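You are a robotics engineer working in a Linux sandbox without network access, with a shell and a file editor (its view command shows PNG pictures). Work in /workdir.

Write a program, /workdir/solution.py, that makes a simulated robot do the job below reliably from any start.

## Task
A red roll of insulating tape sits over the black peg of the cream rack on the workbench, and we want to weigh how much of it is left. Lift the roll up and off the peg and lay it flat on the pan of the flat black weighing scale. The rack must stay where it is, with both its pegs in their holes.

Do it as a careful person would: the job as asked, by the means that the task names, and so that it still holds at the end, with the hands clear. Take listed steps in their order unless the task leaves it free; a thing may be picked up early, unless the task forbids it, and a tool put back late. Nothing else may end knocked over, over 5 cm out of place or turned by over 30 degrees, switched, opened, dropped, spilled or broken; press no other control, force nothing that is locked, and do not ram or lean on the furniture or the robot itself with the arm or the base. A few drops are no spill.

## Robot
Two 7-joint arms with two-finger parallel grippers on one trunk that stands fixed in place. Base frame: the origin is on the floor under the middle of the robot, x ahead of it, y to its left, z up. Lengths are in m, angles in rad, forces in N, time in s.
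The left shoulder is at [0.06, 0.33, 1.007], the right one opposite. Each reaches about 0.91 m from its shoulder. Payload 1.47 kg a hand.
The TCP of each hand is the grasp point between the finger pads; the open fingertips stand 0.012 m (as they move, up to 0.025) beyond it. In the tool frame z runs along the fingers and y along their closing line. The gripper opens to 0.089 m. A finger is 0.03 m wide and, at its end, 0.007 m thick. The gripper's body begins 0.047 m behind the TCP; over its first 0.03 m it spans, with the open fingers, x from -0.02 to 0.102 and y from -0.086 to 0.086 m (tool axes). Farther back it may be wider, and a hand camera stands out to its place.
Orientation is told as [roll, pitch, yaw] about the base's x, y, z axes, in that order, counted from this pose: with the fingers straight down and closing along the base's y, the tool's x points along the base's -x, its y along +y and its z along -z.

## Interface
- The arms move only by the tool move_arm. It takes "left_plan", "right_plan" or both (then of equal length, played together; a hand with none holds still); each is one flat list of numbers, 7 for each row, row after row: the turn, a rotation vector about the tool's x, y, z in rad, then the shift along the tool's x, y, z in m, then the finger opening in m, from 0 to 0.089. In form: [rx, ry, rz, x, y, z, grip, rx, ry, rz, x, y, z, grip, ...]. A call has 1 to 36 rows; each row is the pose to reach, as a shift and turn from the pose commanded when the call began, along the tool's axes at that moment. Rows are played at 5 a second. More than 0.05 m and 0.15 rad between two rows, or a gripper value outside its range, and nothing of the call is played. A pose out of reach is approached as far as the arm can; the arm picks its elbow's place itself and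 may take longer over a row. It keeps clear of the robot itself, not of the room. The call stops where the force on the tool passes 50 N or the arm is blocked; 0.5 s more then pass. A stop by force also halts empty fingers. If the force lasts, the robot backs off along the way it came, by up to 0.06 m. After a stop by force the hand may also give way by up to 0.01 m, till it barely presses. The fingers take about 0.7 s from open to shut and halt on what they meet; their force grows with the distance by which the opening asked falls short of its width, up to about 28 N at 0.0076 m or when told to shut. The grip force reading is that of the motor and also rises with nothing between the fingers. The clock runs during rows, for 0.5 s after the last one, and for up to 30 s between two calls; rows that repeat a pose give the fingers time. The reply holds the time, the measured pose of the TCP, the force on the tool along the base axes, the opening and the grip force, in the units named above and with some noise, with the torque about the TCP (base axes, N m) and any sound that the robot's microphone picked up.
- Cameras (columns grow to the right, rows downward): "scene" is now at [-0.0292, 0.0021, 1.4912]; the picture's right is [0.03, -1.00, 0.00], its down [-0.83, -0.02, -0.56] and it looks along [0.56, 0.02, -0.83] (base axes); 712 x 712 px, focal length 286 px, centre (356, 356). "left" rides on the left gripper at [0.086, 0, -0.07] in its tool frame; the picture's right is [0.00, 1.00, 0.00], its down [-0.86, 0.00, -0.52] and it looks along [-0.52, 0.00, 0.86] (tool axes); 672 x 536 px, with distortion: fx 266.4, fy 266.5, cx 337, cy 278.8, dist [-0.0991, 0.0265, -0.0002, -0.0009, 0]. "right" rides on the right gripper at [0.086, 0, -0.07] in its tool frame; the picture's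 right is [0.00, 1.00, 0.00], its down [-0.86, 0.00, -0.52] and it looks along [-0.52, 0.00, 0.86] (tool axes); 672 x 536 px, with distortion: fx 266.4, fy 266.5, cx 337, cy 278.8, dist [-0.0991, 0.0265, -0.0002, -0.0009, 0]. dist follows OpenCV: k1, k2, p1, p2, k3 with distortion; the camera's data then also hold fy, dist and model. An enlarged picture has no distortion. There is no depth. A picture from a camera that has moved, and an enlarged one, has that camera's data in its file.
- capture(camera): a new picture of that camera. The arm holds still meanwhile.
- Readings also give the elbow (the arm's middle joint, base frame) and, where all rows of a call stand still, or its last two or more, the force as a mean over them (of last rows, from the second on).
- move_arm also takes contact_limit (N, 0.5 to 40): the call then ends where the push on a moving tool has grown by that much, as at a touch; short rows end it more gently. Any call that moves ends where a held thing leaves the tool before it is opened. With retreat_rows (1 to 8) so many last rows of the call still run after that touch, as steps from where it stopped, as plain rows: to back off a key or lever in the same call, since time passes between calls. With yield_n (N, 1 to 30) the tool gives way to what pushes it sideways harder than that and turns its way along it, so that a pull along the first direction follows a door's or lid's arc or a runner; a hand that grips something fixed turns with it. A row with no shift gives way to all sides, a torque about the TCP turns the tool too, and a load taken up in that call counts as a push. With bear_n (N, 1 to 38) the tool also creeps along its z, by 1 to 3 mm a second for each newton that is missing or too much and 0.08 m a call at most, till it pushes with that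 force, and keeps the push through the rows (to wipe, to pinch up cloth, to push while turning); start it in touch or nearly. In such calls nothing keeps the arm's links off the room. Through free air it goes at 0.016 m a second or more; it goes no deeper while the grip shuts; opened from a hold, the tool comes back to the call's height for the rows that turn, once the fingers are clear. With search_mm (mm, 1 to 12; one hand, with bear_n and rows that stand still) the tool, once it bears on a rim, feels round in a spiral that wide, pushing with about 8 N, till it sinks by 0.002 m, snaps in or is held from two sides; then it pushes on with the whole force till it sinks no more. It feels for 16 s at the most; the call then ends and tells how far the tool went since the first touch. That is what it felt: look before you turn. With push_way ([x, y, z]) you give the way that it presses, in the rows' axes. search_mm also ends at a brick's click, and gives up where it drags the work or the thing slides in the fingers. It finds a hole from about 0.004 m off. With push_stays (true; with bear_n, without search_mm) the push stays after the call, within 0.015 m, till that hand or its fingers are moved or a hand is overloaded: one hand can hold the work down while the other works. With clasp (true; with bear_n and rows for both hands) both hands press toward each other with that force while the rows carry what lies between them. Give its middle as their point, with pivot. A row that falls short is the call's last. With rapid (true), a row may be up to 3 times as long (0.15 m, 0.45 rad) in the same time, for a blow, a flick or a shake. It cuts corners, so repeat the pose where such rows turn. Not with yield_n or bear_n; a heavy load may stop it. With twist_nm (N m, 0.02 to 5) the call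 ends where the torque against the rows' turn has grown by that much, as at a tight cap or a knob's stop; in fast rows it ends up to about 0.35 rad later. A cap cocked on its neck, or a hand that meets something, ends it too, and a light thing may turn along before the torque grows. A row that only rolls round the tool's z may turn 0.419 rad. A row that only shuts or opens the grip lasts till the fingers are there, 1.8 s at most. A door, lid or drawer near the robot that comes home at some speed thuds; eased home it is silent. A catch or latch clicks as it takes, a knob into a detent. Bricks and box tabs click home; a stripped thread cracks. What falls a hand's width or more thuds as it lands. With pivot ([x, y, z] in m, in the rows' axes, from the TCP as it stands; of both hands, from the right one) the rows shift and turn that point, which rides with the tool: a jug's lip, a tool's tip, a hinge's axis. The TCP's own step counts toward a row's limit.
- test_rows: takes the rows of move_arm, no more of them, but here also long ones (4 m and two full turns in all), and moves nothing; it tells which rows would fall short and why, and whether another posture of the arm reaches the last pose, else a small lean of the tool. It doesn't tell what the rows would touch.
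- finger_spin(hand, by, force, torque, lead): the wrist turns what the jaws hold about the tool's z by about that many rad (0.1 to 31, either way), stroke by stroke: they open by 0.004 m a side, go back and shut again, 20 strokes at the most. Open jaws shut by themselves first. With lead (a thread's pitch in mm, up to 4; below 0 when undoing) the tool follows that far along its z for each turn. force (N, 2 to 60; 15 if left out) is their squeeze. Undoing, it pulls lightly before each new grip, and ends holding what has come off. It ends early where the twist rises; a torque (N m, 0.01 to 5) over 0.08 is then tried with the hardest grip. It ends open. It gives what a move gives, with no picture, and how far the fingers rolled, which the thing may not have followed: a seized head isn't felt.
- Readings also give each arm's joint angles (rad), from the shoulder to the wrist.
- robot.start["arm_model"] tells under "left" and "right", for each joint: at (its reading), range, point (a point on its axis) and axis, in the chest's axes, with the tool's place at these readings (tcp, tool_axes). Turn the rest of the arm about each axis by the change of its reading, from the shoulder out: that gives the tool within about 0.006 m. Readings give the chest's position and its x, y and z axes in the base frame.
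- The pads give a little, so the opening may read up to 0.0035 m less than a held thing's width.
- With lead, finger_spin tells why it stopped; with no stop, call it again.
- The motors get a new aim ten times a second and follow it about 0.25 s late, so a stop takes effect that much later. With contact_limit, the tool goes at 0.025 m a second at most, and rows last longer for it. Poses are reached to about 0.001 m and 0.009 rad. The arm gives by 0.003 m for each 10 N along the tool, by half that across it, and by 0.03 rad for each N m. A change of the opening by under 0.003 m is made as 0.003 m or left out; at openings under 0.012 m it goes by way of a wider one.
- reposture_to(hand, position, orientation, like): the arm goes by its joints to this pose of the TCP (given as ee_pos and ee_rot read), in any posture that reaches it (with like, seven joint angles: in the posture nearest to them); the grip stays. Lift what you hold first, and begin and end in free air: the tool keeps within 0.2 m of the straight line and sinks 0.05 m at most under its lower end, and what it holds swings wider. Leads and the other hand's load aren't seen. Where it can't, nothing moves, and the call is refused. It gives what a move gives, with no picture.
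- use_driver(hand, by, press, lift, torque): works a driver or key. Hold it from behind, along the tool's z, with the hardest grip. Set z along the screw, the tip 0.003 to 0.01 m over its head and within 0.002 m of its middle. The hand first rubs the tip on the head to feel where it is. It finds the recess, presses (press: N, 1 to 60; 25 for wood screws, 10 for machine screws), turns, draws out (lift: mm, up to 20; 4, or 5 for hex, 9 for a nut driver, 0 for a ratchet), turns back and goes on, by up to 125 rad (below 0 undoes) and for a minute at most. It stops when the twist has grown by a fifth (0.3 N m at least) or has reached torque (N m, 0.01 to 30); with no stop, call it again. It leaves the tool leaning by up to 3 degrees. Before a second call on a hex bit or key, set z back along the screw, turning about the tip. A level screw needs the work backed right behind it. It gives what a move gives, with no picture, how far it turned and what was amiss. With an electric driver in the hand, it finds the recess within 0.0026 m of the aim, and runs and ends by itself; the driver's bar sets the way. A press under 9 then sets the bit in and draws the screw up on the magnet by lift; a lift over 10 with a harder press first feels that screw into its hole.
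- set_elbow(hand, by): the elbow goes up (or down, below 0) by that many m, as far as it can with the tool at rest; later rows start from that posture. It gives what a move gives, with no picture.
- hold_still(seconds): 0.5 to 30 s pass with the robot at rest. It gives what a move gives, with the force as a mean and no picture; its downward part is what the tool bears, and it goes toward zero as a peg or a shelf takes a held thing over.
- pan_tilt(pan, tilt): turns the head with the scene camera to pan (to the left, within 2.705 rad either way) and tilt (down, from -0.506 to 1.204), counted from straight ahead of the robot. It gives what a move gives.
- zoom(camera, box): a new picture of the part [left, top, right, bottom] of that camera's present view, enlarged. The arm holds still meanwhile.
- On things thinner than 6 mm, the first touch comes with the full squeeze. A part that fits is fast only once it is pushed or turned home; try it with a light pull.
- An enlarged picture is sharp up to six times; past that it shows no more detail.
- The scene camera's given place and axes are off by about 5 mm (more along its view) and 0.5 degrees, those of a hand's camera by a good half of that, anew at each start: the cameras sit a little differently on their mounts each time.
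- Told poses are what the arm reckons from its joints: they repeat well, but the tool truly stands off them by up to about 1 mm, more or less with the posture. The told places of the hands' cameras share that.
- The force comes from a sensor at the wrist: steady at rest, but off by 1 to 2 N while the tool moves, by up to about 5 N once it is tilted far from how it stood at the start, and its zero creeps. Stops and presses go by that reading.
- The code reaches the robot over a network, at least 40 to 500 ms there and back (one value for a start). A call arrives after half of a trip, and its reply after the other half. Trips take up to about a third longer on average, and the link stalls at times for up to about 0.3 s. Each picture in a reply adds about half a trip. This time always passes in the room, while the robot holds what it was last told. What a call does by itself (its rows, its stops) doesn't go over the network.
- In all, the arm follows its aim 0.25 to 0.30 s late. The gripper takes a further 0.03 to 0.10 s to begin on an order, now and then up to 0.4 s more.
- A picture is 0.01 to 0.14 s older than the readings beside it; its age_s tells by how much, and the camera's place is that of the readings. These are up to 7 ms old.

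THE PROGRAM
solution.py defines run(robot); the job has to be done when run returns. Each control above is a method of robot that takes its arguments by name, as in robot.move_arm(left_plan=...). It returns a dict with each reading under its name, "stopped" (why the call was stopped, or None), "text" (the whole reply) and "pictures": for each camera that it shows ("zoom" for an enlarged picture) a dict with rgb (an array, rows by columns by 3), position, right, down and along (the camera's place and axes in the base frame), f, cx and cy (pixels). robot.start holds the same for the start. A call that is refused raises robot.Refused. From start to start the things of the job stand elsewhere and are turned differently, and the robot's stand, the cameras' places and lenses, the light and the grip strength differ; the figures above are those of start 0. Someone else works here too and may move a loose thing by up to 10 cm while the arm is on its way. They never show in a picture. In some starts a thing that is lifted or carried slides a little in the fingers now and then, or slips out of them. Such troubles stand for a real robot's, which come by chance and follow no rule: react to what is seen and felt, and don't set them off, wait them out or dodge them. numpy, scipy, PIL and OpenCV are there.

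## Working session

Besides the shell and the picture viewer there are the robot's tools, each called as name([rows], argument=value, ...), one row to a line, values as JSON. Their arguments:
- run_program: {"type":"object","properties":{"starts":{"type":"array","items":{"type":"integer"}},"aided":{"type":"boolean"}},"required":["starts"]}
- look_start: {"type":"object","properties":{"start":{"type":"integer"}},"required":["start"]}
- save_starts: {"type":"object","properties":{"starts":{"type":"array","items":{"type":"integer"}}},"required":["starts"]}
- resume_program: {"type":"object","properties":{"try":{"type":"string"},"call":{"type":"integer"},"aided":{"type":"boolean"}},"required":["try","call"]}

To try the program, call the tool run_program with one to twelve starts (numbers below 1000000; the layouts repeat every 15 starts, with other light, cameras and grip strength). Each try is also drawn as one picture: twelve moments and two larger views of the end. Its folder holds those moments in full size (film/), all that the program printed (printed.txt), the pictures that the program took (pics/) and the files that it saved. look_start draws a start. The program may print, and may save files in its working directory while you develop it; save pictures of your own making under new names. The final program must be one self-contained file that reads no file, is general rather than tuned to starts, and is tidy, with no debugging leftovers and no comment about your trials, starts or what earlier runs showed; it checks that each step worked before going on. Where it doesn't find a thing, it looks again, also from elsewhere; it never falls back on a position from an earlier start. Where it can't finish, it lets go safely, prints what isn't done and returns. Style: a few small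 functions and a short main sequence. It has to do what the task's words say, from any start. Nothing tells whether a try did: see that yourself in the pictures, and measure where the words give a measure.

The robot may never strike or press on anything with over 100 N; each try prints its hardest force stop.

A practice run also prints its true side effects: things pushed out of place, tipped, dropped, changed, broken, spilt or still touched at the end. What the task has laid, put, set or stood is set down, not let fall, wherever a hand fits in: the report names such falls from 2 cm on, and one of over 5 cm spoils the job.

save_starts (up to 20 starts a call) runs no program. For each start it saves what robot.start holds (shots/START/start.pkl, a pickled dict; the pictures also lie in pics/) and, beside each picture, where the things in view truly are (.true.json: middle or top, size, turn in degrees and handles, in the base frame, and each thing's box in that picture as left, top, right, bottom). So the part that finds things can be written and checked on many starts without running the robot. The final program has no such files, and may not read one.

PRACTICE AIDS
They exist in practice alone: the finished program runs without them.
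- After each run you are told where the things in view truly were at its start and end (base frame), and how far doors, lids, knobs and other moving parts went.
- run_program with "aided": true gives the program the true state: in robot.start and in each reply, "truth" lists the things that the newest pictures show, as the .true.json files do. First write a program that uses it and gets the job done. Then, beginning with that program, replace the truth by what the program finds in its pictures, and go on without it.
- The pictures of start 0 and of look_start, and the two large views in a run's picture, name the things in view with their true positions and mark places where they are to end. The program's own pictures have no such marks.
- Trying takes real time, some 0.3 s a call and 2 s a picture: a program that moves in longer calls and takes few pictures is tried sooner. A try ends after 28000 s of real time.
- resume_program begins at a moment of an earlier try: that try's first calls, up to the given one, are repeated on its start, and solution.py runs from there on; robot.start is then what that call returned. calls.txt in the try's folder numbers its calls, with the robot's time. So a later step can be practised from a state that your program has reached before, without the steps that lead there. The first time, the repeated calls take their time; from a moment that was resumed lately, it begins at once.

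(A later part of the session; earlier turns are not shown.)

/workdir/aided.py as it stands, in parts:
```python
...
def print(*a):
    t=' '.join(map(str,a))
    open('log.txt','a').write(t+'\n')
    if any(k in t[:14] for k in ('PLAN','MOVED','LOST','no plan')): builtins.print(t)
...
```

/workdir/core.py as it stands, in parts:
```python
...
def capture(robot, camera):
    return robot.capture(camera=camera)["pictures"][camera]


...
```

run_program(starts=[1005,1006,1007,1008,1009,1010,1011,1012,1013,1014,1015,1016])

```text
start 1005: the program ran to its end; ended at 66 s after 44 calls; force stops 0; side effects: none; picture: runs/012_start1005/film.png
truly, at the start (base frame, m): insulating tape roll middle [0.583, -0.08, 0.831], turned -90.0 degrees; bench scale pan top [0.631, 0.16, 0.818], turned -90.0 degrees; bench scale tare button middle [0.527, 0.105, 0.819], slid to -0.0 (shut 0.0, open 0.002); bench scale middle [0.613, 0.16, 0.809], turned -90.0 degrees; dowel pin middle [0.583, -0.024, 0.831], turned -90.0 degrees
truly, at the end (base frame, m): insulating tape roll middle [0.638, 0.16, 0.827], turned -52.0 degrees; bench scale pan top [0.631, 0.16, 0.818], turned -90.0 degrees; insulating tape roll middle [0.613, -0.26, 0.809], turned -90.0 degrees; bench scale tare button middle [0.527, 0.105, 0.819], slid to -0.0 (shut 0.0, open 0.002); bench scale middle [0.613, 0.16, 0.809], turned -90.0 degrees
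truly, parts that move: bench scale tare button slides from 0 (shut) to 2 (open) mm: -0 at the start, -0 to -0 on the way, -0 at the end
Done: the red roll lies flat on the pan of the scale.

start 1006: the program ran to its end; ended at 44 s after 29 calls; force stops 0; side effects: none; picture: runs/012_start1006/film.png
truly, at the start (base frame, m): insulating tape roll middle [0.69, -0.264, 0.831], turned -90.0 degrees; bench scale pan top [0.738, -0.024, 0.818], turned -90.0 degrees; bench scale tare button middle [0.634, -0.079, 0.819], slid to -0.0 (shut 0.0, open 0.002); bench scale middle [0.72, -0.024, 0.809], turned -90.0 degrees; dowel pin middle [0.69, -0.264, 0.831], turned -90.0 degrees; dowel pin middle [0.69, -0.208, 0.831], turned -90.0 degrees; pin rack middle [0.69, -0.264, 0.811], turned -90.0 degrees; test block middle [0.795, 0.29, 0.834], turned -102.0 degrees
truly, at the end (base frame, m): insulating tape roll middle [0.739, -0.022, 0.827], turned -115.0 degrees; bench scale pan top [0.738, -0.024, 0.818], turned -90.0 degrees; dowel pin middle [0.69, -0.264, 0.831], turned -90.0 degrees; insulating tape roll middle [0.72, -0.444, 0.809], turned -90.0 degrees; pin rack middle [0.69, -0.264, 0.811], turned -90.0 degrees; dowel pin middle [0.69, -0.208, 0.831], turned -90.0 degrees
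truly, parts that move: bench scale tare button slides from 0 (shut) to 2 (open) mm: -0 at the start, -0 to -0 on the way, -0 at the end; vise release button slides from 0 (shut) to 6 (open) mm: -0 at the start, -0 to -0 on the way, -0 at the end; vise jaw slides from 0 (shut) to 97 (open) mm: 61.6 at the start, 61.6 to 61.6 on the way, 61.6 at the end
Done: the red roll lies flat on the pan of the scale.

start 1007: the program ran to its end; ended at 41 s after 27 calls; force stops 0; side effects: none; picture: runs/012_start1007/film.png
truly, at the start (base frame, m): insulating tape roll middle [0.559, -0.13, 0.831], turned -90.0 degrees; bench scale pan top [0.607, 0.11, 0.818], turned -90.0 degrees; bench scale tare button middle [0.503, 0.055, 0.819], slid to -0.0 (shut 0.0, open 0.002); dowel pin middle [0.559, -0.13, 0.831], turned -90.0 degrees; bench scale middle [0.589, 0.11, 0.809], turned -90.0 degrees; pin rack middle [0.559, -0.13, 0.811], turned -90.0 degrees; dowel pin middle [0.559, -0.074, 0.831], turned -90.0 degrees; insulating tape roll middle [0.589, -0.31, 0.809], turned -90.0 degrees
truly, at the end (base frame, m): insulating tape roll middle [0.607, 0.109, 0.827], turned -68.0 degrees; bench scale pan top [0.607, 0.11, 0.818], turned -90.0 degrees; insulating tape roll middle [0.589, -0.31, 0.809], turned -90.0 degrees; dowel pin middle [0.559, -0.13, 0.831], turned -90.0 degrees; pin rack middle [0.559, -0.13, 0.811], turned -90.0 degrees
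truly, parts that move: bench scale tare button slides from 0 (shut) to 2 (open) mm: -0 at the start, -0 to -0 on the way, -0 at the end
Done: the red roll lies flat on the pan of the scale.

start 1008: the program ran to its end; ended at 43 s after 27 calls; force stops 0; side effects: none; picture: runs/012_start1008/film.png
truly, at the start (base frame, m): insulating tape roll middle [0.74, -0.24, 0.831], turned -90.0 degrees; bench scale pan top [0.788, 0.0, 0.818], turned -90.0 degrees; bench scale tare button middle [0.684, -0.055, 0.819], slid to -0.0 (shut 0.0, open 0.002); bench scale middle [0.77, 0.0, 0.809], turned -90.0 degrees
truly, at the end (base frame, m): insulating tape roll middle [0.789, 0.002, 0.827], turned -115.0 degrees; bench scale pan top [0.788, 0.0, 0.818], turned -90.0 degrees
truly, parts that move: bench scale tare button slides from 0 (shut) to 2 (open) mm: -0 at the start, -0 to -0 on the way, -0 at the end; vise release button slides from 0 (shut) to 6 (open) mm: -0 at the start, -0 to -0 on the way, -0 at the end; vise jaw slides from 0 (shut) to 97 (open) mm: 61.6 at the start, 61.6 to 61.6 on the way, 61.6 at the end
Done: the red roll lies flat on the pan of the scale.

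start 1009: the program ran to its end; ended at 40 s after 27 calls; force stops 0; side effects: none; picture: runs/012_start1009/film.png
truly, at the start (base frame, m): insulating tape roll middle [0.69, -0.252, 0.831], turned -90.0 degrees; bench scale pan top [0.738, -0.012, 0.818], turned -90.0 degrees; dowel pin middle [0.69, -0.252, 0.831], turned -90.0 degrees; dowel pin middle [0.69, -0.196, 0.831], turned -90.0 degrees; bench scale tare button middle [0.634, -0.067, 0.819], slid to -0.0 (shut 0.0, open 0.002); pin rack middle [0.69, -0.252, 0.811], turned -90.0 degrees; bench scale middle [0.72, -0.012, 0.809], turned -90.0 degrees
truly, at the end (base frame, m): insulating tape roll middle [0.738, -0.016, 0.827], turned -112.0 degrees; bench scale pan top [0.738, -0.012, 0.818], turned -90.0 degrees; dowel pin middle [0.69, -0.252, 0.831], turned -90.0 degrees; insulating tape roll middle [0.72, -0.432, 0.809], turned -90.0 degrees; pin rack middle [0.69, -0.252, 0.811], turned -90.0 degrees; dowel pin middle [0.69, -0.196, 0.831], turned -90.0 degrees
truly, parts that move: bench scale tare button slides from 0 (shut) to 2 (open) mm: -0 at the start, -0 to -0 on the way, -0 at the end; vise jaw slides from 0 (shut) to 97 (open) mm: 61.6 at the start, 61.6 to 61.6 on the way, 61.6 at the end
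Done: the red roll lies flat on the pan of the scale.

start 1010: the program ran to its end; ended at 44 s after 27 calls; force stops 0; side effects: none; picture: runs/012_start1010/film.png
truly, at the start (base frame, m): insulating tape roll middle [0.477, -0.08, 0.831], turned -90.0 degrees; bench scale pan top [0.525, 0.16, 0.818], turned -90.0 degrees; bench scale tare button middle [0.421, 0.105, 0.819], slid to -0.0 (shut 0.0, open 0.002); bench scale middle [0.507, 0.16, 0.809], turned -90.0 degrees; dowel pin middle [0.477, -0.024, 0.831], turned -90.0 degrees; dowel pin middle [0.477, -0.08, 0.831], turned -90.0 degrees; pin rack middle [0.477, -0.08, 0.811], turned -90.0 degrees; insulating tape roll middle [0.507, -0.26, 0.809], turned -90.0 degrees
truly, at the end (base frame, m): insulating tape roll middle [0.527, 0.161, 0.827], turned -65.0 degrees; bench scale pan top [0.525, 0.16, 0.818], turned -90.0 degrees; insulating tape roll middle [0.507, -0.26, 0.809], turned -90.0 degrees; bench scale middle [0.507, 0.16, 0.809], turned -90.0 degrees; bench scale tare button middle [0.421, 0.105, 0.819], slid to -0.0 (shut 0.0, open 0.002); test block middle [0.745, 0.39, 0.834], turned -102.0 degrees; dowel pin middle [0.477, -0.08, 0.831], turned -90.0 degrees; pin rack middle [0.477, -0.08, 0.811], turned -90.0 degrees
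truly, parts that move: bench scale tare button slides from 0 (shut) to 2 (open) mm: -0 at the start, -0 to -0 on the way, -0 at the end
Done: the red roll lies flat on the pan of the scale.

start 1011: the program ran to its end; ended at 62 s after 44 calls; force stops 0; side effects: none; picture: runs/012_start1011/film.png
truly, at the start (base frame, m): insulating tape roll middle [0.69, -0.185, 0.831], turned -90.0 degrees; bench scale pan top [0.738, 0.055, 0.818], turned -90.0 degrees; bench scale tare button middle [0.634, 0.0, 0.819], slid to -0.0 (shut 0.0, open 0.002)
truly, at the end (base frame, m): insulating tape roll middle [0.738, 0.054, 0.827], turned -125.0 degrees; bench scale pan top [0.738, 0.055, 0.818], turned -90.0 degrees; insulating tape roll middle [0.72, -0.365, 0.809], turned -90.0 degrees; dowel pin middle [0.69, -0.185, 0.831], turned -90.0 degrees
truly, parts that move: bench scale tare button slides from 0 (shut) to 2 (open) mm: -0 at the start, -0 to -0 on the way, -0 at the end; vise release button slides from 0 (shut) to 6 (open) mm: -0 at the start, -0 to -0 on the way, -0 at the end; vise jaw slides from 0 (shut) to 97 (open) mm: 61.6 at the start, 61.6 to 61.6 on the way, 61.6 at the end
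Done: the red roll lies flat on the pan of the scale.

start 1012: the program ran to its end; ended at 72 s after 49 calls; force stops 0; side effects: none; picture: runs/012_start1012/film.png
truly, at the start (base frame, m): insulating tape roll middle [0.822, -0.18, 0.831], turned -90.0 degrees; bench scale pan top [0.87, 0.06, 0.818], turned -90.0 degrees
truly, at the end (base frame, m): insulating tape roll middle [0.867, 0.062, 0.827], turned -109.0 degrees; bench scale pan top [0.87, 0.06, 0.818], turned -90.0 degrees
truly, parts that move: bench scale tare button slides from 0 (shut) to 2 (open) mm: -0 at the start, -0 to -0 on the way, -0 at the end; vise release button slides from 0 (shut) to 6 (open) mm: -0 at the start, -0 to -0 on the way, -0 at the end; vise jaw slides from 0 (shut) to 97 (open) mm: 61.6 at the start, 61.6 to 61.6 on the way, 61.6 at the end; vise handle turns from 0 (shut) to 360 (open) degrees: 0 at the start, 0 to 0 on the way, 0 at the end; sash lever turns from 0 (shut) to 80 (open) degrees: -0 at the start, -0 to -0 on the way, -0 at the end
Done: the red roll lies flat on the pan of the scale.

start 1013: the program ran to its end; ended at 43 s after 28 calls; force stops 0; side effects: none; picture: runs/012_start1013/film.png
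truly, at the start (base frame, m): insulating tape roll middle [0.64, -0.25, 0.831], turned -90.0 degrees; bench scale pan top [0.688, -0.01, 0.818], turned -90.0 degrees; bench scale tare button middle [0.584, -0.065, 0.819], slid to -0.0 (shut 0.0, open 0.002); bench scale middle [0.67, -0.01, 0.809], turned -90.0 degrees; dowel pin middle [0.64, -0.194, 0.831], turned -90.0 degrees; dowel pin middle [0.64, -0.25, 0.831], turned -90.0 degrees
truly, at the end (base frame, m): insulating tape roll middle [0.691, -0.009, 0.827], turned -114.0 degrees; bench scale pan top [0.688, -0.01, 0.818], turned -90.0 degrees; insulating tape roll middle [0.67, -0.43, 0.809], turned -90.0 degrees; dowel pin middle [0.64, -0.25, 0.831], turned -90.0 degrees; pin rack middle [0.64, -0.25, 0.811], turned -90.0 degrees; dowel pin middle [0.64, -0.194, 0.831], turned -90.0 degrees; test block middle [0.745, 0.34, 0.834], turned -102.0 degrees
truly, parts that move: bench scale tare button slides from 0 (shut) to 2 (open) mm: -0 at the start, -0 to -0 on the way, -0 at the end; vise release button slides from 0 (shut) to 6 (open) mm: -0 at the start, -0 to -0 on the way, -0 at the end; vise jaw slides from 0 (shut) to 97 (open) mm: 61.6 at the start, 61.6 to 61.6 on the way, 61.6 at the end
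Done: the red roll lies flat on the pan of the scale.

start 1014: the program ran to its end; ended at 119 s after 63 calls; force stops 0; side effects: tape red tipped; picture: runs/012_start1014/film.png
truly, at the start (base frame, m): insulating tape roll middle [0.69, -0.079, 0.831], turned -90.0 degrees; bench scale pan top [0.738, 0.161, 0.818], turned -90.0 degrees; bench scale tare button middle [0.634, 0.106, 0.819], slid to -0.0 (shut 0.0, open 0.002); bench scale middle [0.72, 0.161, 0.809], turned -90.0 degrees; dowel pin middle [0.69, -0.079, 0.831], turned -90.0 degrees; dowel pin middle [0.69, -0.023, 0.831], turned -90.0 degrees
truly, at the end (base frame, m): insulating tape roll middle [0.745, 0.16, 0.827], turned 37.0 degrees; bench scale pan top [0.738, 0.161, 0.818], turned -90.0 degrees; insulating tape roll middle [0.72, -0.259, 0.809], turned -90.0 degrees
truly, parts that move: bench scale tare button slides from 0 (shut) to 2 (open) mm: -0 at the start, -0 to -0 on the way, -0 at the end; vise release button slides from 0 (shut) to 6 (open) mm: -0 at the start, -0 to -0 on the way, -0 at the end
Done: the red roll lies flat on the pan of the scale.

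start 1015: the program ran to its end; ended at 47 s after 27 calls; force stops 0; side effects: none; picture: runs/012_start1015/film.png
truly, at the start (base frame, m): insulating tape roll middle [0.562, -0.13, 0.831], turned -90.0 degrees; bench scale pan top [0.61, 0.11, 0.818], turned -90.0 degrees; bench scale tare button middle [0.506, 0.055, 0.819], slid to -0.0 (shut 0.0, open 0.002); dowel pin middle [0.562, -0.13, 0.831], turned -90.0 degrees; dowel pin middle [0.562, -0.074, 0.831], turned -90.0 degrees; pin rack middle [0.562, -0.13, 0.811], turned -90.0 degrees; bench scale middle [0.592, 0.11, 0.809], turned -90.0 degrees; insulating tape roll middle [0.592, -0.31, 0.809], turned -90.0 degrees
truly, at the end (base frame, m): insulating tape roll middle [0.61, 0.111, 0.827], turned -70.0 degrees; bench scale pan top [0.61, 0.11, 0.818], turned -90.0 degrees; insulating tape roll middle [0.592, -0.31, 0.809], turned -90.0 degrees; dowel pin middle [0.562, -0.13, 0.831], turned -90.0 degrees; pin rack middle [0.562, -0.13, 0.811], turned -90.0 degrees
truly, parts that move: bench scale tare button slides from 0 (shut) to 2 (open) mm: -0 at the start, -0 to -0 on the way, -0 at the end
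Done: the red roll lies flat on the pan of the scale.

start 1016: the program ran to its end; ended at 47 s after 27 calls; force stops 0; side effects: none; picture: runs/012_start1016/film.png
truly, at the start (base frame, m): insulating tape roll middle [0.74, -0.323, 0.831], turned -90.0 degrees; bench scale pan top [0.788, -0.083, 0.818], turned -90.0 degrees; bench scale tare button middle [0.684, -0.138, 0.819], slid to -0.0 (shut 0.0, open 0.002)
truly, at the end (base frame, m): insulating tape roll middle [0.793, -0.085, 0.827], turned -21.0 degrees; bench scale pan top [0.788, -0.083, 0.818], turned -90.0 degrees; dowel pin middle [0.74, -0.323, 0.831], turned -90.0 degrees; pin rack middle [0.74, -0.323, 0.811], turned -90.0 degrees; dowel pin middle [0.74, -0.267, 0.831], turned -90.0 degrees
truly, parts that move: bench scale tare button slides from 0 (shut) to 2 (open) mm: -0 at the start, -0 to -0 on the way, -0 at the end; vise release button slides from 0 (shut) to 6 (open) mm: -0 at the start, -0 to -0 on the way, -0 at the end; vise jaw slides from 0 (shut) to 97 (open) mm: 61.6 at the start, 61.6 to 61.6 on the way, 61.6 at the end; vise handle turns from 0 (shut) to 360 (open) degrees: 0 at the start, 0 to 0 on the way, 0 at the end
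Done: the red roll lies flat on the pan of the scale.
```

```bash
cd /workdir && ls runs/012_start1014 runs/012_start1014/pics | grep -v json; cut -c1-220 runs/012_start1014/calls.txt
```

```text
runs/012_start1014:
calls.txt
film
film.png
pics
printed.txt
solution.py

runs/012_start1014/pics:
000_left.png
000_right.png
000_scene.png
004_scene.png
005_zoom.png
009_left.png
010_zoom.png
028_scene.png
029_zoom.png
033_left.png
034_zoom.png
051_scene.png
052_zoom.png
056_left.png
057_zoom.png
070_left.png
081_scene.png
082_zoom.png
1 3.9 s reposture_to
2 7.7 s reposture_to
3 8.1 s capture
4 8.8 s zoom
5 13.8 s move_arm
6 16.2 s move_arm
7 16.7 s capture
8 17.4 s zoom
9 20.1 s move_arm
10 24.1 s move_arm
11 25.7 s move_arm
12 27.8 s move_arm
13 29.3 s move_arm
14 31.5 s move_arm
15 33.1 s move_arm
16 35.3 s move_arm
17 37.3 s move_arm
18 39.1 s move_arm
19 40.8 s move_arm
20 43.6 s reposture_to
21 44.1 s capture
22 44.8 s zoom
23 49.3 s move_arm
24 51.7 s move_arm
25 52.1 s capture
26 52.9 s zoom
27 55.6 s move_arm
28 58.9 s move_arm
29 60.5 s move_arm
30 61.7 s move_arm
31 63.3 s move_arm
32 65.5 s move_arm
33 67.0 s move_arm
34 68.8 s move_arm
35 70.9 s move_arm
36 72.6 s move_arm
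37 74.3 s move_arm
38 76.7 s reposture_to
39 77.1 s capture
40 77.8 s zoom
41 82.8 s move_arm
42 84.6 s move_arm
43 85.0 s capture
44 85.6 s zoom
45 88.2 s move_arm
46 91.7 s move_arm
47 93.3 s move_arm
48 94.5 s move_arm
49 96.1 s move_arm
50 98.3 s move_arm
51 99.9 s move_arm
52 101.4 s move_arm
53 103.2 s move_arm
54 103.6 s capture
55 105.1 s move_arm
56 108.2 s move_arm
57 109.8 s move_arm
58 111.5 s move_arm
59 113.3 s move_arm
60 115.1 s move_arm
61 118.0 s reposture_to
62 118.4 s capture
63 119.1 s zoom
```

View /workdir/runs/012_start1014/film.png

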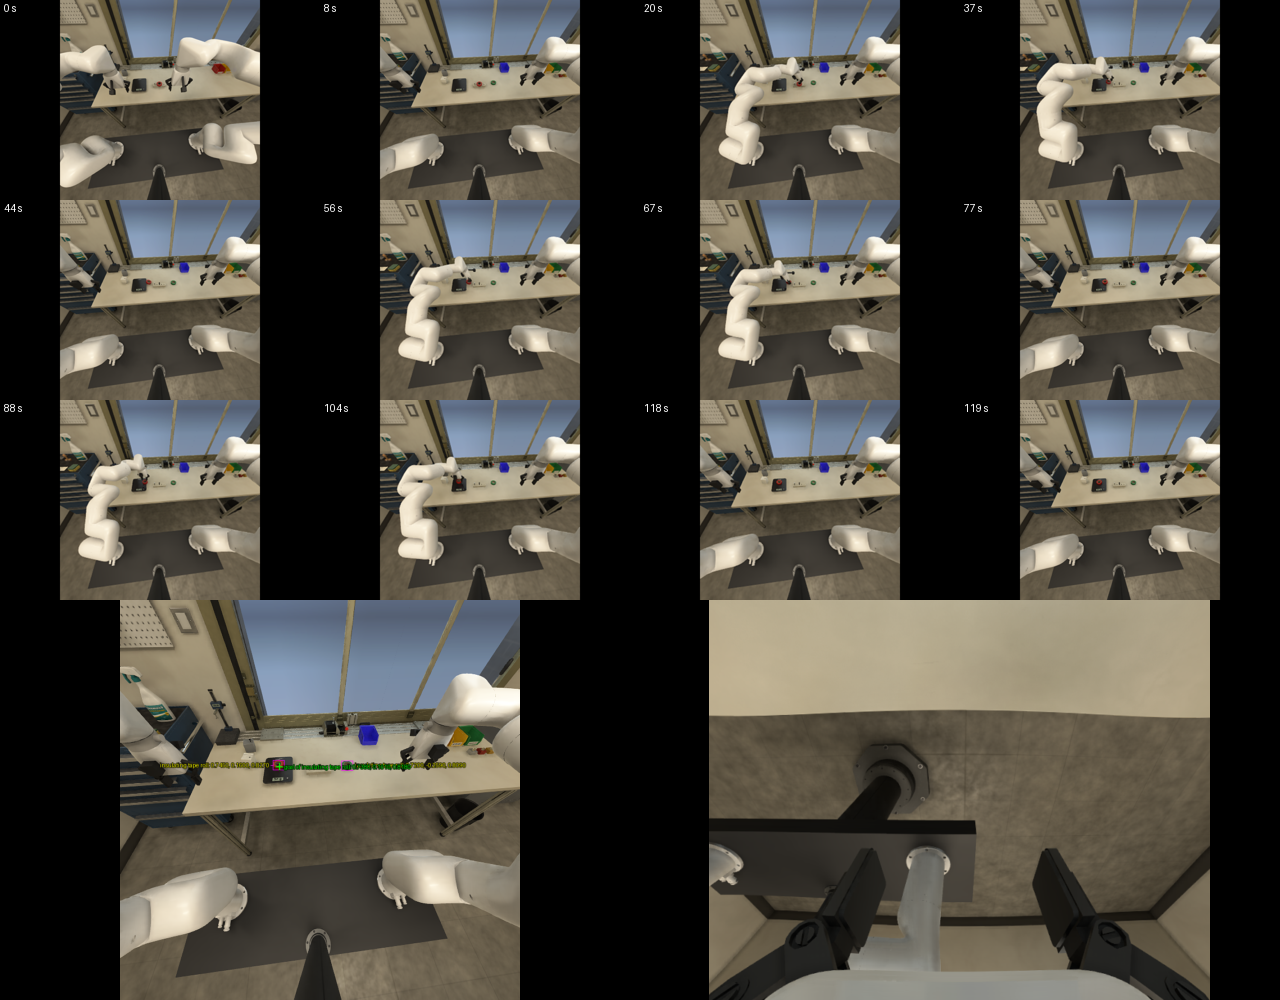

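```bash
cd /workdir && cat > solution.py <<'EOF'
def run(robot):
    r=robot.start
    print(r.get('text','')[:600])
    r=robot.capture(camera='scene')
    print([(t['name'],t.get('centre'),t.get('tilt')) for t in r['truth'] if 'tape' in t['name']])
    r=robot.capture(camera='left')
    print([(t['name'],t.get('centre'),t.get('tilt')) for t in r['truth'] if 'tape' in t['name']])
EOF
python3 -c "
from PIL import Image
ims=[Image.open('runs/012_start1014/pics/'+n).convert('RGB').resize((500,500)) for n in ('029_zoom.png','034_zoom.png','052_zoom.png','057_zoom.png')]
W=Image.new('RGB',(1000,1000))
for i,m in enumerate(ims): W.paste(m,(500*(i%2),500*(i//2)))
W.save('flip_1014.png')"
```

```text
(no output)
```

resume_program(try="012_start1014", call=17, aided=true)

```text
start 1014: the program ran to its end; ended at 39 s after 2 calls; force stops 0; side effects: tape red tipped; tape red doesn't lie flat; picture: runs/013_start1014/film.png
truly, at the start (base frame, m): insulating tape roll middle [0.69, -0.079, 0.831], turned -90.0 degrees; bench scale pan top [0.738, 0.161, 0.818], turned -90.0 degrees; bench scale tare button middle [0.634, 0.106, 0.819], slid to -0.0 (shut 0.0, open 0.002); bench scale middle [0.72, 0.161, 0.809], turned -90.0 degrees; dowel pin middle [0.69, -0.079, 0.831], turned -90.0 degrees; dowel pin middle [0.69, -0.023, 0.831], turned -90.0 degrees
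truly, at the end (base frame, m): insulating tape roll middle [0.75, 0.047, 0.819], turned 16.0 degrees; bench scale pan top [0.738, 0.161, 0.818], turned -90.0 degrees; dowel pin middle [0.69, -0.023, 0.831], turned -90.0 degrees; dowel pin middle [0.69, -0.079, 0.831], turned -90.0 degrees; bench scale tare button middle [0.634, 0.106, 0.819], slid to -0.0 (shut 0.0, open 0.002); pin rack middle [0.69, -0.079, 0.811], turned -90.0 degrees; bench scale middle [0.72, 0.161, 0.809], turned -90.0 degrees; insulating tape roll middle [0.72, -0.259, 0.809], turned -90.0 degrees; test block middle [0.795, 0.34, 0.834], turned -102.0 degrees
truly, parts that move: bench scale tare button slides from 0 (shut) to 2 (open) mm: -0 at the start, -0 to -0 on the way, -0 at the end; vise release button slides from 0 (shut) to 6 (open) mm: -0 at the start, -0 to -0 on the way, -0 at the end
time: 37.3
left_ee_pos: [0.7123, 0.0315, 0.9012]
left_ee_rot: [0.0, 0.356, 2.564]
left_wrist_force: [0.2, -0.4, 1.1]
left_moment: [0.09, 0.06, 0.03]
left_finger_gap: 0.0448
left_gripper_force: 0.2
left_joint angles: [0.318, 0.677, 0.134, 1.4, -0.038, 0.717, -0.147]
left_elbow: [0.2711, 0.253, 1.203]
right_ee_pos: [0.4, -0.4201, 1.08]
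right_ee_rot: [-0.003, 0.002, 3.14]
right_wrist_force: [-0.3, 0.0, -0.1]
right_moment: [0.01, -0.04, 0.02]
right_finger_gap: 0.0888
right_gripper_force: 0.0
right_joint angles: [-0.066, -0.435, -0.152, 2.133, -0.061, 1.44, -0.195]
right_elbow: [-0.017, -0.3331, 1.
[('insulating tape roll', [0.75, 0.047, 0.819], 162), ('insulating tape roll', [0.72, -0.259, 0.809], 0)]
[('insulating tape roll', [0.75, 0.047, 0.819], 162), ('insulating tape roll', [0.72, -0.259, 0.809], 0)]
```

resume_program(try="012_start1014", call=35, aided=true)

```text
start 1014: the program ran to its end; ended at 73 s after 2 calls; force stops 0; side effects: tape red tipped; tape red doesn't lie flat; picture: runs/014_start1014/film.png
truly, at the start (base frame, m): insulating tape roll middle [0.69, -0.079, 0.831], turned -90.0 degrees; bench scale pan top [0.738, 0.161, 0.818], turned -90.0 degrees; bench scale tare button middle [0.634, 0.106, 0.819], slid to -0.0 (shut 0.0, open 0.002); bench scale middle [0.72, 0.161, 0.809], turned -90.0 degrees; dowel pin middle [0.69, -0.079, 0.831], turned -90.0 degrees; dowel pin middle [0.69, -0.023, 0.831], turned -90.0 degrees
truly, at the end (base frame, m): insulating tape roll middle [0.75, 0.045, 0.818], turned 16.0 degrees; bench scale pan top [0.738, 0.161, 0.818], turned -90.0 degrees; bench scale middle [0.72, 0.161, 0.809], turned -90.0 degrees; test block middle [0.795, 0.34, 0.834], turned -102.0 degrees; dowel pin middle [0.69, -0.023, 0.831], turned -90.0 degrees; pin rack middle [0.69, -0.079, 0.811], turned -90.0 degrees; test block middle [0.945, 0.36, 0.834], turned -82.0 degrees; insulating tape roll middle [0.72, -0.259, 0.809], turned -90.0 degrees
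truly, parts that move: bench scale tare button slides from 0 (shut) to 2 (open) mm: -0 at the start, -0 to -0 on the way, -0 at the end
time: 71.8
left_ee_pos: [0.7335, 0.1659, 0.863]
left_ee_rot: [0.004, 0.613, 2.902]
left_wrist_force: [0.5, -1.1, 1.0]
left_moment: [0.18, 0.13, 0.13]
left_finger_gap: 0.0443
left_gripper_force: 0.2
left_joint angles: [0.394, 0.581, -0.141, 1.826, 0.347, 0.134, -0.269]
left_elbow: [0.2521, 0.258, 1.223]
right_ee_pos: [0.4001, -0.4201, 1.08]
right_ee_rot: [-0.003, 0.002, 3.14]
right_wrist_force: [-0.2, 0.1, -0.1]
right_moment: [0.01, -0.04, 0.01]
right_finger_gap: 0.0888
right_gripper_force: 0.0
right_joint angles: [-0.066, -0.435, -0.152, 2.133, -0.061, 1.44, -0.195]
right_elbow: [-0.017, -0.33
[('insulating tape roll', [0.75, 0.045, 0.818], 163), ('insulating tape roll', [0.72, -0.259, 0.809], 0)]
[('insulating tape roll', [0.75, 0.045, 0.818], 163), ('insulating tape roll', [0.72, -0.259, 0.809], 0)]
```

View /workdir/flip_1014.png

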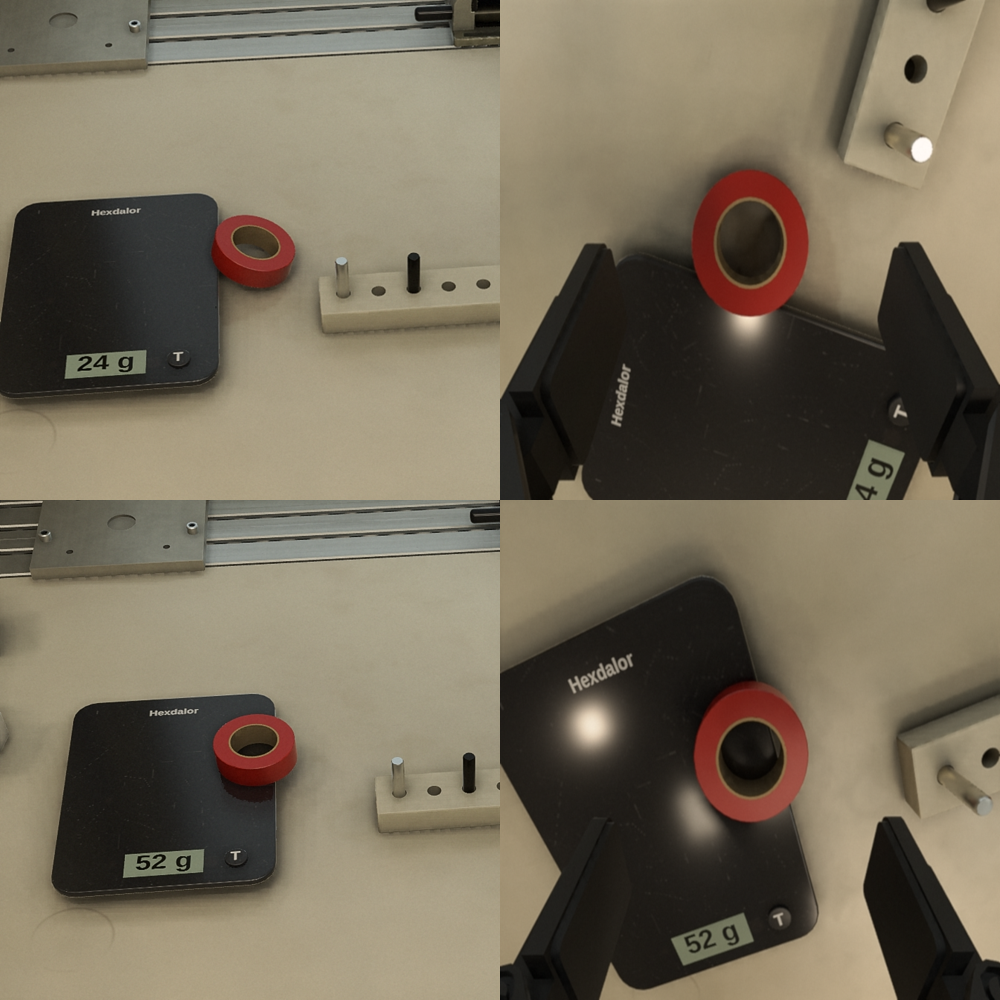

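```bash
cd /workdir && cp core.py solution.py
```

```text
(no output)
```

```bash
cd /workdir && cmp solution.py runs/012_start1014/solution.py && echo same
```

```text
same
```

run_program(starts=[1017,1018,1019,1020,1021,1022,1023,1024,1025,1026,1027,1028])

```text
start 1017: the program ran to its end; ended at 44 s after 30 calls; force stops 0; side effects: none; picture: runs/015_start1017/film.png
truly, at the start (base frame, m): insulating tape roll middle [0.725, -0.08, 0.831], turned -90.0 degrees; bench scale pan top [0.773, 0.16, 0.818], turned -90.0 degrees; bench scale tare button middle [0.669, 0.105, 0.819], slid to -0.0 (shut 0.0, open 0.002)
truly, at the end (base frame, m): insulating tape roll middle [0.772, 0.157, 0.827], turned -46.0 degrees; bench scale pan top [0.773, 0.16, 0.818], turned -90.0 degrees
truly, parts that move: bench scale tare button slides from 0 (shut) to 2 (open) mm: -0 at the start, -0 to -0 on the way, -0 at the end; vise release button slides from 0 (shut) to 6 (open) mm: -0 at the start, -0 to -0 on the way, -0 at the end; vise jaw slides from 0 (shut) to 97 (open) mm: 61.6 at the start, 61.6 to 61.6 on the way, 61.6 at the end
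Done: the red roll lies flat on the pan of the scale.

start 1018: the program ran to its end; ended at 39 s after 27 calls; force stops 0; side effects: none; picture: runs/015_start1018/film.png
truly, at the start (base frame, m): insulating tape roll middle [0.518, -0.08, 0.831], turned -90.0 degrees; bench scale pan top [0.566, 0.16, 0.818], turned -90.0 degrees; bench scale middle [0.548, 0.16, 0.809], turned -90.0 degrees; bench scale tare button middle [0.462, 0.105, 0.819], slid to -0.0 (shut 0.0, open 0.002); dowel pin middle [0.518, -0.08, 0.831], turned -90.0 degrees; dowel pin middle [0.518, -0.024, 0.831], turned -90.0 degrees; pin rack middle [0.518, -0.08, 0.811], turned -90.0 degrees; insulating tape roll middle [0.548, -0.26, 0.809], turned -90.0 degrees; test block middle [0.795, 0.39, 0.834], turned -102.0 degrees
truly, at the end (base frame, m): insulating tape roll middle [0.565, 0.161, 0.827], turned -68.0 degrees; bench scale pan top [0.566, 0.16, 0.818], turned -90.0 degrees; insulating tape roll middle [0.548, -0.26, 0.809], turned -90.0 degrees; bench scale middle [0.548, 0.16, 0.809], turned -90.0 degrees; bench scale tare button middle [0.462, 0.105, 0.819], slid to -0.0 (shut 0.0, open 0.002); dowel pin middle [0.518, -0.08, 0.831], turned -90.0 degrees; pin rack middle [0.518, -0.08, 0.811], turned -90.0 degrees
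truly, parts that move: bench scale tare button slides from 0 (shut) to 2 (open) mm: -0 at the start, -0 to -0 on the way, -0 at the end
Done: the red roll lies flat on the pan of the scale.

start 1019: the program ran to its end; ended at 75 s after 49 calls; force stops 0; side effects: none; picture: runs/015_start1019/film.png
truly, at the start (base frame, m): insulating tape roll middle [0.813, -0.13, 0.831], turned -90.0 degrees; bench scale pan top [0.861, 0.11, 0.818], turned -90.0 degrees; bench scale tare button middle [0.757, 0.055, 0.819], slid to -0.0 (shut 0.0, open 0.002)
truly, at the end (base frame, m): insulating tape roll middle [0.857, 0.108, 0.827], turned -118.0 degrees; bench scale pan top [0.861, 0.11, 0.818], turned -90.0 degrees
truly, parts that move: bench scale tare button slides from 0 (shut) to 2 (open) mm: -0 at the start, -0 to -0 on the way, -0 at the end; vise release button slides from 0 (shut) to 6 (open) mm: -0 at the start, -0 to -0 on the way, -0 at the end; vise jaw slides from 0 (shut) to 97 (open) mm: 61.6 at the start, 61.6 to 61.6 on the way, 61.6 at the end; vise handle turns from 0 (shut) to 360 (open) degrees: 0 at the start, 0 to 0 on the way, 0 at the end; sash lever turns from 0 (shut) to 80 (open) degrees: -0 at the start, -0 to -0 on the way, -0 at the end
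Done: the red roll lies flat on the pan of the scale.

start 1020: the program ran to its end; ended at 42 s after 27 calls; force stops 0; side effects: none; picture: runs/015_start1020/film.png
truly, at the start (base frame, m): insulating tape roll middle [0.583, -0.08, 0.831], turned -90.0 degrees; bench scale pan top [0.631, 0.16, 0.818], turned -90.0 degrees; dowel pin middle [0.583, -0.08, 0.831], turned -90.0 degrees; dowel pin middle [0.583, -0.024, 0.831], turned -90.0 degrees; bench scale tare button middle [0.527, 0.105, 0.819], slid to -0.0 (shut 0.0, open 0.002); pin rack middle [0.583, -0.08, 0.811], turned -90.0 degrees; bench scale middle [0.613, 0.16, 0.809], turned -90.0 degrees; insulating tape roll middle [0.613, -0.26, 0.809], turned -90.0 degrees
truly, at the end (base frame, m): insulating tape roll middle [0.635, 0.161, 0.827], turned -60.0 degrees; bench scale pan top [0.631, 0.16, 0.818], turned -90.0 degrees; insulating tape roll middle [0.613, -0.26, 0.809], turned -90.0 degrees; bench scale tare button middle [0.527, 0.105, 0.819], slid to -0.0 (shut 0.0, open 0.002); bench scale middle [0.613, 0.16, 0.809], turned -90.0 degrees
truly, parts that move: bench scale tare button slides from 0 (shut) to 2 (open) mm: -0 at the start, -0 to -0 on the way, -0 at the end
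Done: the red roll lies flat on the pan of the scale.

start 1021: the program ran to its end; ended at 64 s after 44 calls; force stops 0; side effects: none; picture: runs/015_start1021/film.png
truly, at the start (base frame, m): insulating tape roll middle [0.69, -0.264, 0.831], turned -90.0 degrees; bench scale pan top [0.738, -0.024, 0.818], turned -90.0 degrees; dowel pin middle [0.69, -0.264, 0.831], turned -90.0 degrees; dowel pin middle [0.69, -0.208, 0.831], turned -90.0 degrees; bench scale tare button middle [0.634, -0.079, 0.819], slid to -0.0 (shut 0.0, open 0.002); pin rack middle [0.69, -0.264, 0.811], turned -90.0 degrees
truly, at the end (base frame, m): insulating tape roll middle [0.74, -0.024, 0.827], turned -126.0 degrees; bench scale pan top [0.738, -0.024, 0.818], turned -90.0 degrees; dowel pin middle [0.69, -0.264, 0.831], turned -90.0 degrees; insulating tape roll middle [0.72, -0.444, 0.809], turned -90.0 degrees; pin rack middle [0.69, -0.264, 0.811], turned -90.0 degrees; dowel pin middle [0.69, -0.208, 0.831], turned -90.0 degrees
truly, parts that move: bench scale tare button slides from 0 (shut) to 2 (open) mm: -0 at the start, -0 to -0 on the way, -0 at the end; vise release button slides from 0 (shut) to 6 (open) mm: -0 at the start, -0 to -0 on the way, -0 at the end; vise jaw slides from 0 (shut) to 97 (open) mm: 61.6 at the start, 61.6 to 61.6 on the way, 61.6 at the end
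Done: the red roll lies flat on the pan of the scale.

start 1022: the program ran to its end; ended at 51 s after 27 calls; force stops 0; side effects: none; picture: runs/015_start1022/film.png
truly, at the start (base frame, m): insulating tape roll middle [0.559, -0.13, 0.831], turned -90.0 degrees; bench scale pan top [0.607, 0.11, 0.818], turned -90.0 degrees; bench scale tare button middle [0.503, 0.055, 0.819], slid to -0.0 (shut 0.0, open 0.002); bench scale middle [0.589, 0.11, 0.809], turned -90.0 degrees; dowel pin middle [0.559, -0.074, 0.831], turned -90.0 degrees; dowel pin middle [0.559, -0.13, 0.831], turned -90.0 degrees; pin rack middle [0.559, -0.13, 0.811], turned -90.0 degrees; insulating tape roll middle [0.589, -0.31, 0.809], turned -90.0 degrees
truly, at the end (base frame, m): insulating tape roll middle [0.608, 0.113, 0.827], turned -73.0 degrees; bench scale pan top [0.607, 0.11, 0.818], turned -90.0 degrees; insulating tape roll middle [0.589, -0.31, 0.809], turned -90.0 degrees; dowel pin middle [0.559, -0.13, 0.831], turned -90.0 degrees; pin rack middle [0.559, -0.13, 0.811], turned -90.0 degrees
truly, parts that move: bench scale tare button slides from 0 (shut) to 2 (open) mm: -0 at the start, -0 to -0 on the way, -0 at the end
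Done: the red roll lies flat on the pan of the scale.

start 1023: the program ran to its end; ended at 42 s after 27 calls; force stops 0; side effects: none; picture: runs/015_start1023/film.png
truly, at the start (base frame, m): insulating tape roll middle [0.74, -0.24, 0.831], turned -90.0 degrees; bench scale pan top [0.788, 0.0, 0.818], turned -90.0 degrees; dowel pin middle [0.74, -0.24, 0.831], turned -90.0 degrees; bench scale tare button middle [0.684, -0.055, 0.819], slid to -0.0 (shut 0.0, open 0.002)
truly, at the end (base frame, m): insulating tape roll middle [0.79, 0.005, 0.827], turned -128.0 degrees; bench scale pan top [0.788, 0.0, 0.818], turned -90.0 degrees
truly, parts that move: bench scale tare button slides from 0 (shut) to 2 (open) mm: -0 at the start, -0 to -0 on the way, -0 at the end; vise release button slides from 0 (shut) to 6 (open) mm: -0 at the start, -0 to -0 on the way, -0 at the end; vise jaw slides from 0 (shut) to 97 (open) mm: 61.6 at the start, 61.6 to 61.6 on the way, 61.6 at the end
Done: the red roll lies flat on the pan of the scale.

start 1024: the program ran to its end; ended at 38 s after 27 calls; force stops 0; side effects: none; picture: runs/015_start1024/film.png
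truly, at the start (base frame, m): insulating tape roll middle [0.69, -0.252, 0.831], turned -90.0 degrees; bench scale pan top [0.738, -0.012, 0.818], turned -90.0 degrees; dowel pin middle [0.69, -0.252, 0.831], turned -90.0 degrees; dowel pin middle [0.69, -0.196, 0.831], turned -90.0 degrees; pin rack middle [0.69, -0.252, 0.811], turned -90.0 degrees; bench scale tare button middle [0.634, -0.067, 0.819], slid to -0.0 (shut 0.0, open 0.002); insulating tape roll middle [0.72, -0.432, 0.809], turned -90.0 degrees
truly, at the end (base frame, m): insulating tape roll middle [0.742, -0.017, 0.827], turned -116.0 degrees; bench scale pan top [0.738, -0.012, 0.818], turned -90.0 degrees; dowel pin middle [0.69, -0.252, 0.831], turned -90.0 degrees; insulating tape roll middle [0.72, -0.432, 0.809], turned -90.0 degrees; pin rack middle [0.69, -0.252, 0.811], turned -90.0 degrees; dowel pin middle [0.69, -0.196, 0.831], turned -90.0 degrees
truly, parts that move: bench scale tare button slides from 0 (shut) to 2 (open) mm: -0 at the start, -0 to -0 on the way, -0 at the end; vise release button slides from 0 (shut) to 6 (open) mm: -0 at the start, -0 to -0 on the way, -0 at the end; vise jaw slides from 0 (shut) to 97 (open) mm: 61.6 at the start, 61.6 to 61.6 on the way, 61.6 at the end
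Done: the red roll lies flat on the pan of the scale.

start 1025: the program ran to its end; ended at 46 s after 27 calls; force stops 0; side effects: none; picture: runs/015_start1025/film.png
truly, at the start (base frame, m): insulating tape roll middle [0.477, -0.08, 0.831], turned -90.0 degrees; bench scale pan top [0.525, 0.16, 0.818], turned -90.0 degrees; bench scale tare button middle [0.421, 0.105, 0.819], slid to -0.0 (shut 0.0, open 0.002); bench scale middle [0.507, 0.16, 0.809], turned -90.0 degrees; dowel pin middle [0.477, -0.08, 0.831], turned -90.0 degrees; dowel pin middle [0.477, -0.024, 0.831], turned -90.0 degrees; pin rack middle [0.477, -0.08, 0.811], turned -90.0 degrees; insulating tape roll middle [0.507, -0.26, 0.809], turned -90.0 degrees; test block middle [0.745, 0.39, 0.834], turned -102.0 degrees
truly, at the end (base frame, m): insulating tape roll middle [0.527, 0.162, 0.827], turned -66.0 degrees; bench scale pan top [0.525, 0.16, 0.818], turned -90.0 degrees; insulating tape roll middle [0.507, -0.26, 0.809], turned -90.0 degrees; bench scale middle [0.507, 0.16, 0.809], turned -90.0 degrees; bench scale tare button middle [0.421, 0.105, 0.819], slid to -0.0 (shut 0.0, open 0.002); test block middle [0.745, 0.39, 0.834], turned -102.0 degrees; dowel pin middle [0.477, -0.08, 0.831], turned -90.0 degrees; pin rack middle [0.477, -0.08, 0.811], turned -90.0 degrees
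truly, parts that move: bench scale tare button slides from 0 (shut) to 2 (open) mm: -0 at the start, -0 to -0 on the way, -0 at the end
Done: the red roll lies flat on the pan of the scale.

start 1026: the program ran to its end; ended at 63 s after 44 calls; force stops 0; side effects: none; picture: runs/015_start1026/film.png
truly, at the start (base frame, m): insulating tape roll middle [0.69, -0.185, 0.831], turned -90.0 degrees; bench scale pan top [0.738, 0.055, 0.818], turned -90.0 degrees; bench scale tare button middle [0.634, 0.0, 0.819], slid to -0.0 (shut 0.0, open 0.002); bench scale middle [0.72, 0.055, 0.809], turned -90.0 degrees; dowel pin middle [0.69, -0.129, 0.831], turned -90.0 degrees
truly, at the end (base frame, m): insulating tape roll middle [0.739, 0.056, 0.827], turned -104.0 degrees; bench scale pan top [0.738, 0.055, 0.818], turned -90.0 degrees; insulating tape roll middle [0.72, -0.365, 0.809], turned -90.0 degrees; dowel pin middle [0.69, -0.185, 0.831], turned -90.0 degrees
truly, parts that move: bench scale tare button slides from 0 (shut) to 2 (open) mm: -0 at the start, -0 to -0 on the way, -0 at the end; vise release button slides from 0 (shut) to 6 (open) mm: -0 at the start, -0 to -0 on the way, -0 at the end; vise jaw slides from 0 (shut) to 97 (open) mm: 61.6 at the start, 61.6 to 61.6 on the way, 61.6 at the end
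Done: the red roll lies flat on the pan of the scale.

start 1027: the program ran to its end; ended at 113 s after 66 calls; force stops 0; side effects: none; picture: runs/015_start1027/film.png
truly, at the start (base frame, m): insulating tape roll middle [0.822, -0.18, 0.831], turned -90.0 degrees; bench scale pan top [0.87, 0.06, 0.818], turned -90.0 degrees
truly, at the end (base frame, m): insulating tape roll middle [0.87, 0.057, 0.827], turned -141.0 degrees; bench scale pan top [0.87, 0.06, 0.818], turned -90.0 degrees
truly, parts that move: bench scale tare button slides from 0 (shut) to 2 (open) mm: -0 at the start, -0 to -0 on the way, -0 at the end; vise release button slides from 0 (shut) to 6 (open) mm: -0 at the start, -0 to -0 on the way, -0 at the end; vise jaw slides from 0 (shut) to 97 (open) mm: 61.6 at the start, 61.6 to 61.6 on the way, 61.6 at the end; vise handle turns from 0 (shut) to 360 (open) degrees: 0 at the start, 0 to 0 on the way, 0 at the end; sash lever turns from 0 (shut) to 80 (open) degrees: -0 at the start, -0 to -0 on the way, -0 at the end
Done: the red roll lies flat on the pan of the scale.

start 1028: the program ran to its end; ended at 41 s after 27 calls; force stops 0; side effects: none; picture: runs/015_start1028/film.png
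truly, at the start (base frame, m): insulating tape roll middle [0.64, -0.25, 0.831], turned -90.0 degrees; bench scale pan top [0.688, -0.01, 0.818], turned -90.0 degrees; dowel pin middle [0.64, -0.25, 0.831], turned -90.0 degrees; dowel pin middle [0.64, -0.194, 0.831], turned -90.0 degrees; pin rack middle [0.64, -0.25, 0.811], turned -90.0 degrees; bench scale tare button middle [0.584, -0.065, 0.819], slid to -0.0 (shut 0.0, open 0.002); insulating tape roll middle [0.67, -0.43, 0.809], turned -90.0 degrees; bench scale middle [0.67, -0.01, 0.809], turned -90.0 degrees
truly, at the end (base frame, m): insulating tape roll middle [0.69, -0.007, 0.827], turned -114.0 degrees; bench scale pan top [0.688, -0.01, 0.818], turned -90.0 degrees; insulating tape roll middle [0.67, -0.43, 0.809], turned -90.0 degrees; dowel pin middle [0.64, -0.25, 0.831], turned -90.0 degrees; pin rack middle [0.64, -0.25, 0.811], turned -90.0 degrees; dowel pin middle [0.64, -0.194, 0.831], turned -90.0 degrees; test block middle [0.745, 0.34, 0.834], turned -102.0 degrees
truly, parts that move: bench scale tare button slides from 0 (shut) to 2 (open) mm: -0 at the start, -0 to -0 on the way, -0 at the end; vise release button slides from 0 (shut) to 6 (open) mm: -0 at the start, -0 to -0 on the way, -0 at the end; vise jaw slides from 0 (shut) to 97 (open) mm: 61.6 at the start, 61.6 to 61.6 on the way, 61.6 at the end
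Done: the red roll lies flat on the pan of the scale.
```

```bash
cd /workdir && cmp core.py solution.py && echo same; ls runs | tail -40; for s in 1005 1011 1021 1026 1027; do d=$(ls -d runs/*_start$s | tail -1); echo "== $d"; cat $d/printed.txt; ls $d; done
```

```text
same
010_start37
010_start40
010_start41
010_start45
010_start46
010_start50
010_start65
011_start0
011_start12
011_start13
011_start2
011_start3
011_start5
011_start8
012_start1005
012_start1006
012_start1007
012_start1008
012_start1009
012_start1010
012_start1011
012_start1012
012_start1013
012_start1014
012_start1015
012_start1016
013_start1014
014_start1014
015_start1017
015_start1018
015_start1019
015_start1020
015_start1021
015_start1022
015_start1023
015_start1024
015_start1025
015_start1026
015_start1027
015_start1028
== runs/012_start1005
Done: the red roll lies flat on the pan of the scale.
calls.txt
film
film.png
pics
printed.txt
solution.py
== runs/012_start1011
Done: the red roll lies flat on the pan of the scale.
calls.txt
film
film.png
pics
printed.txt
solution.py
== runs/015_start1021
Done: the red roll lies flat on the pan of the scale.
calls.txt
film
film.png
pics
printed.txt
solution.py
== runs/015_start1026
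Done: the red roll lies flat on the pan of the scale.
calls.txt
film
film.png
pics
printed.txt
solution.py
== runs/015_start1027
Done: the red roll lies flat on the pan of the scale.
calls.txt
film
film.png
pics
printed.txt
solution.py
```

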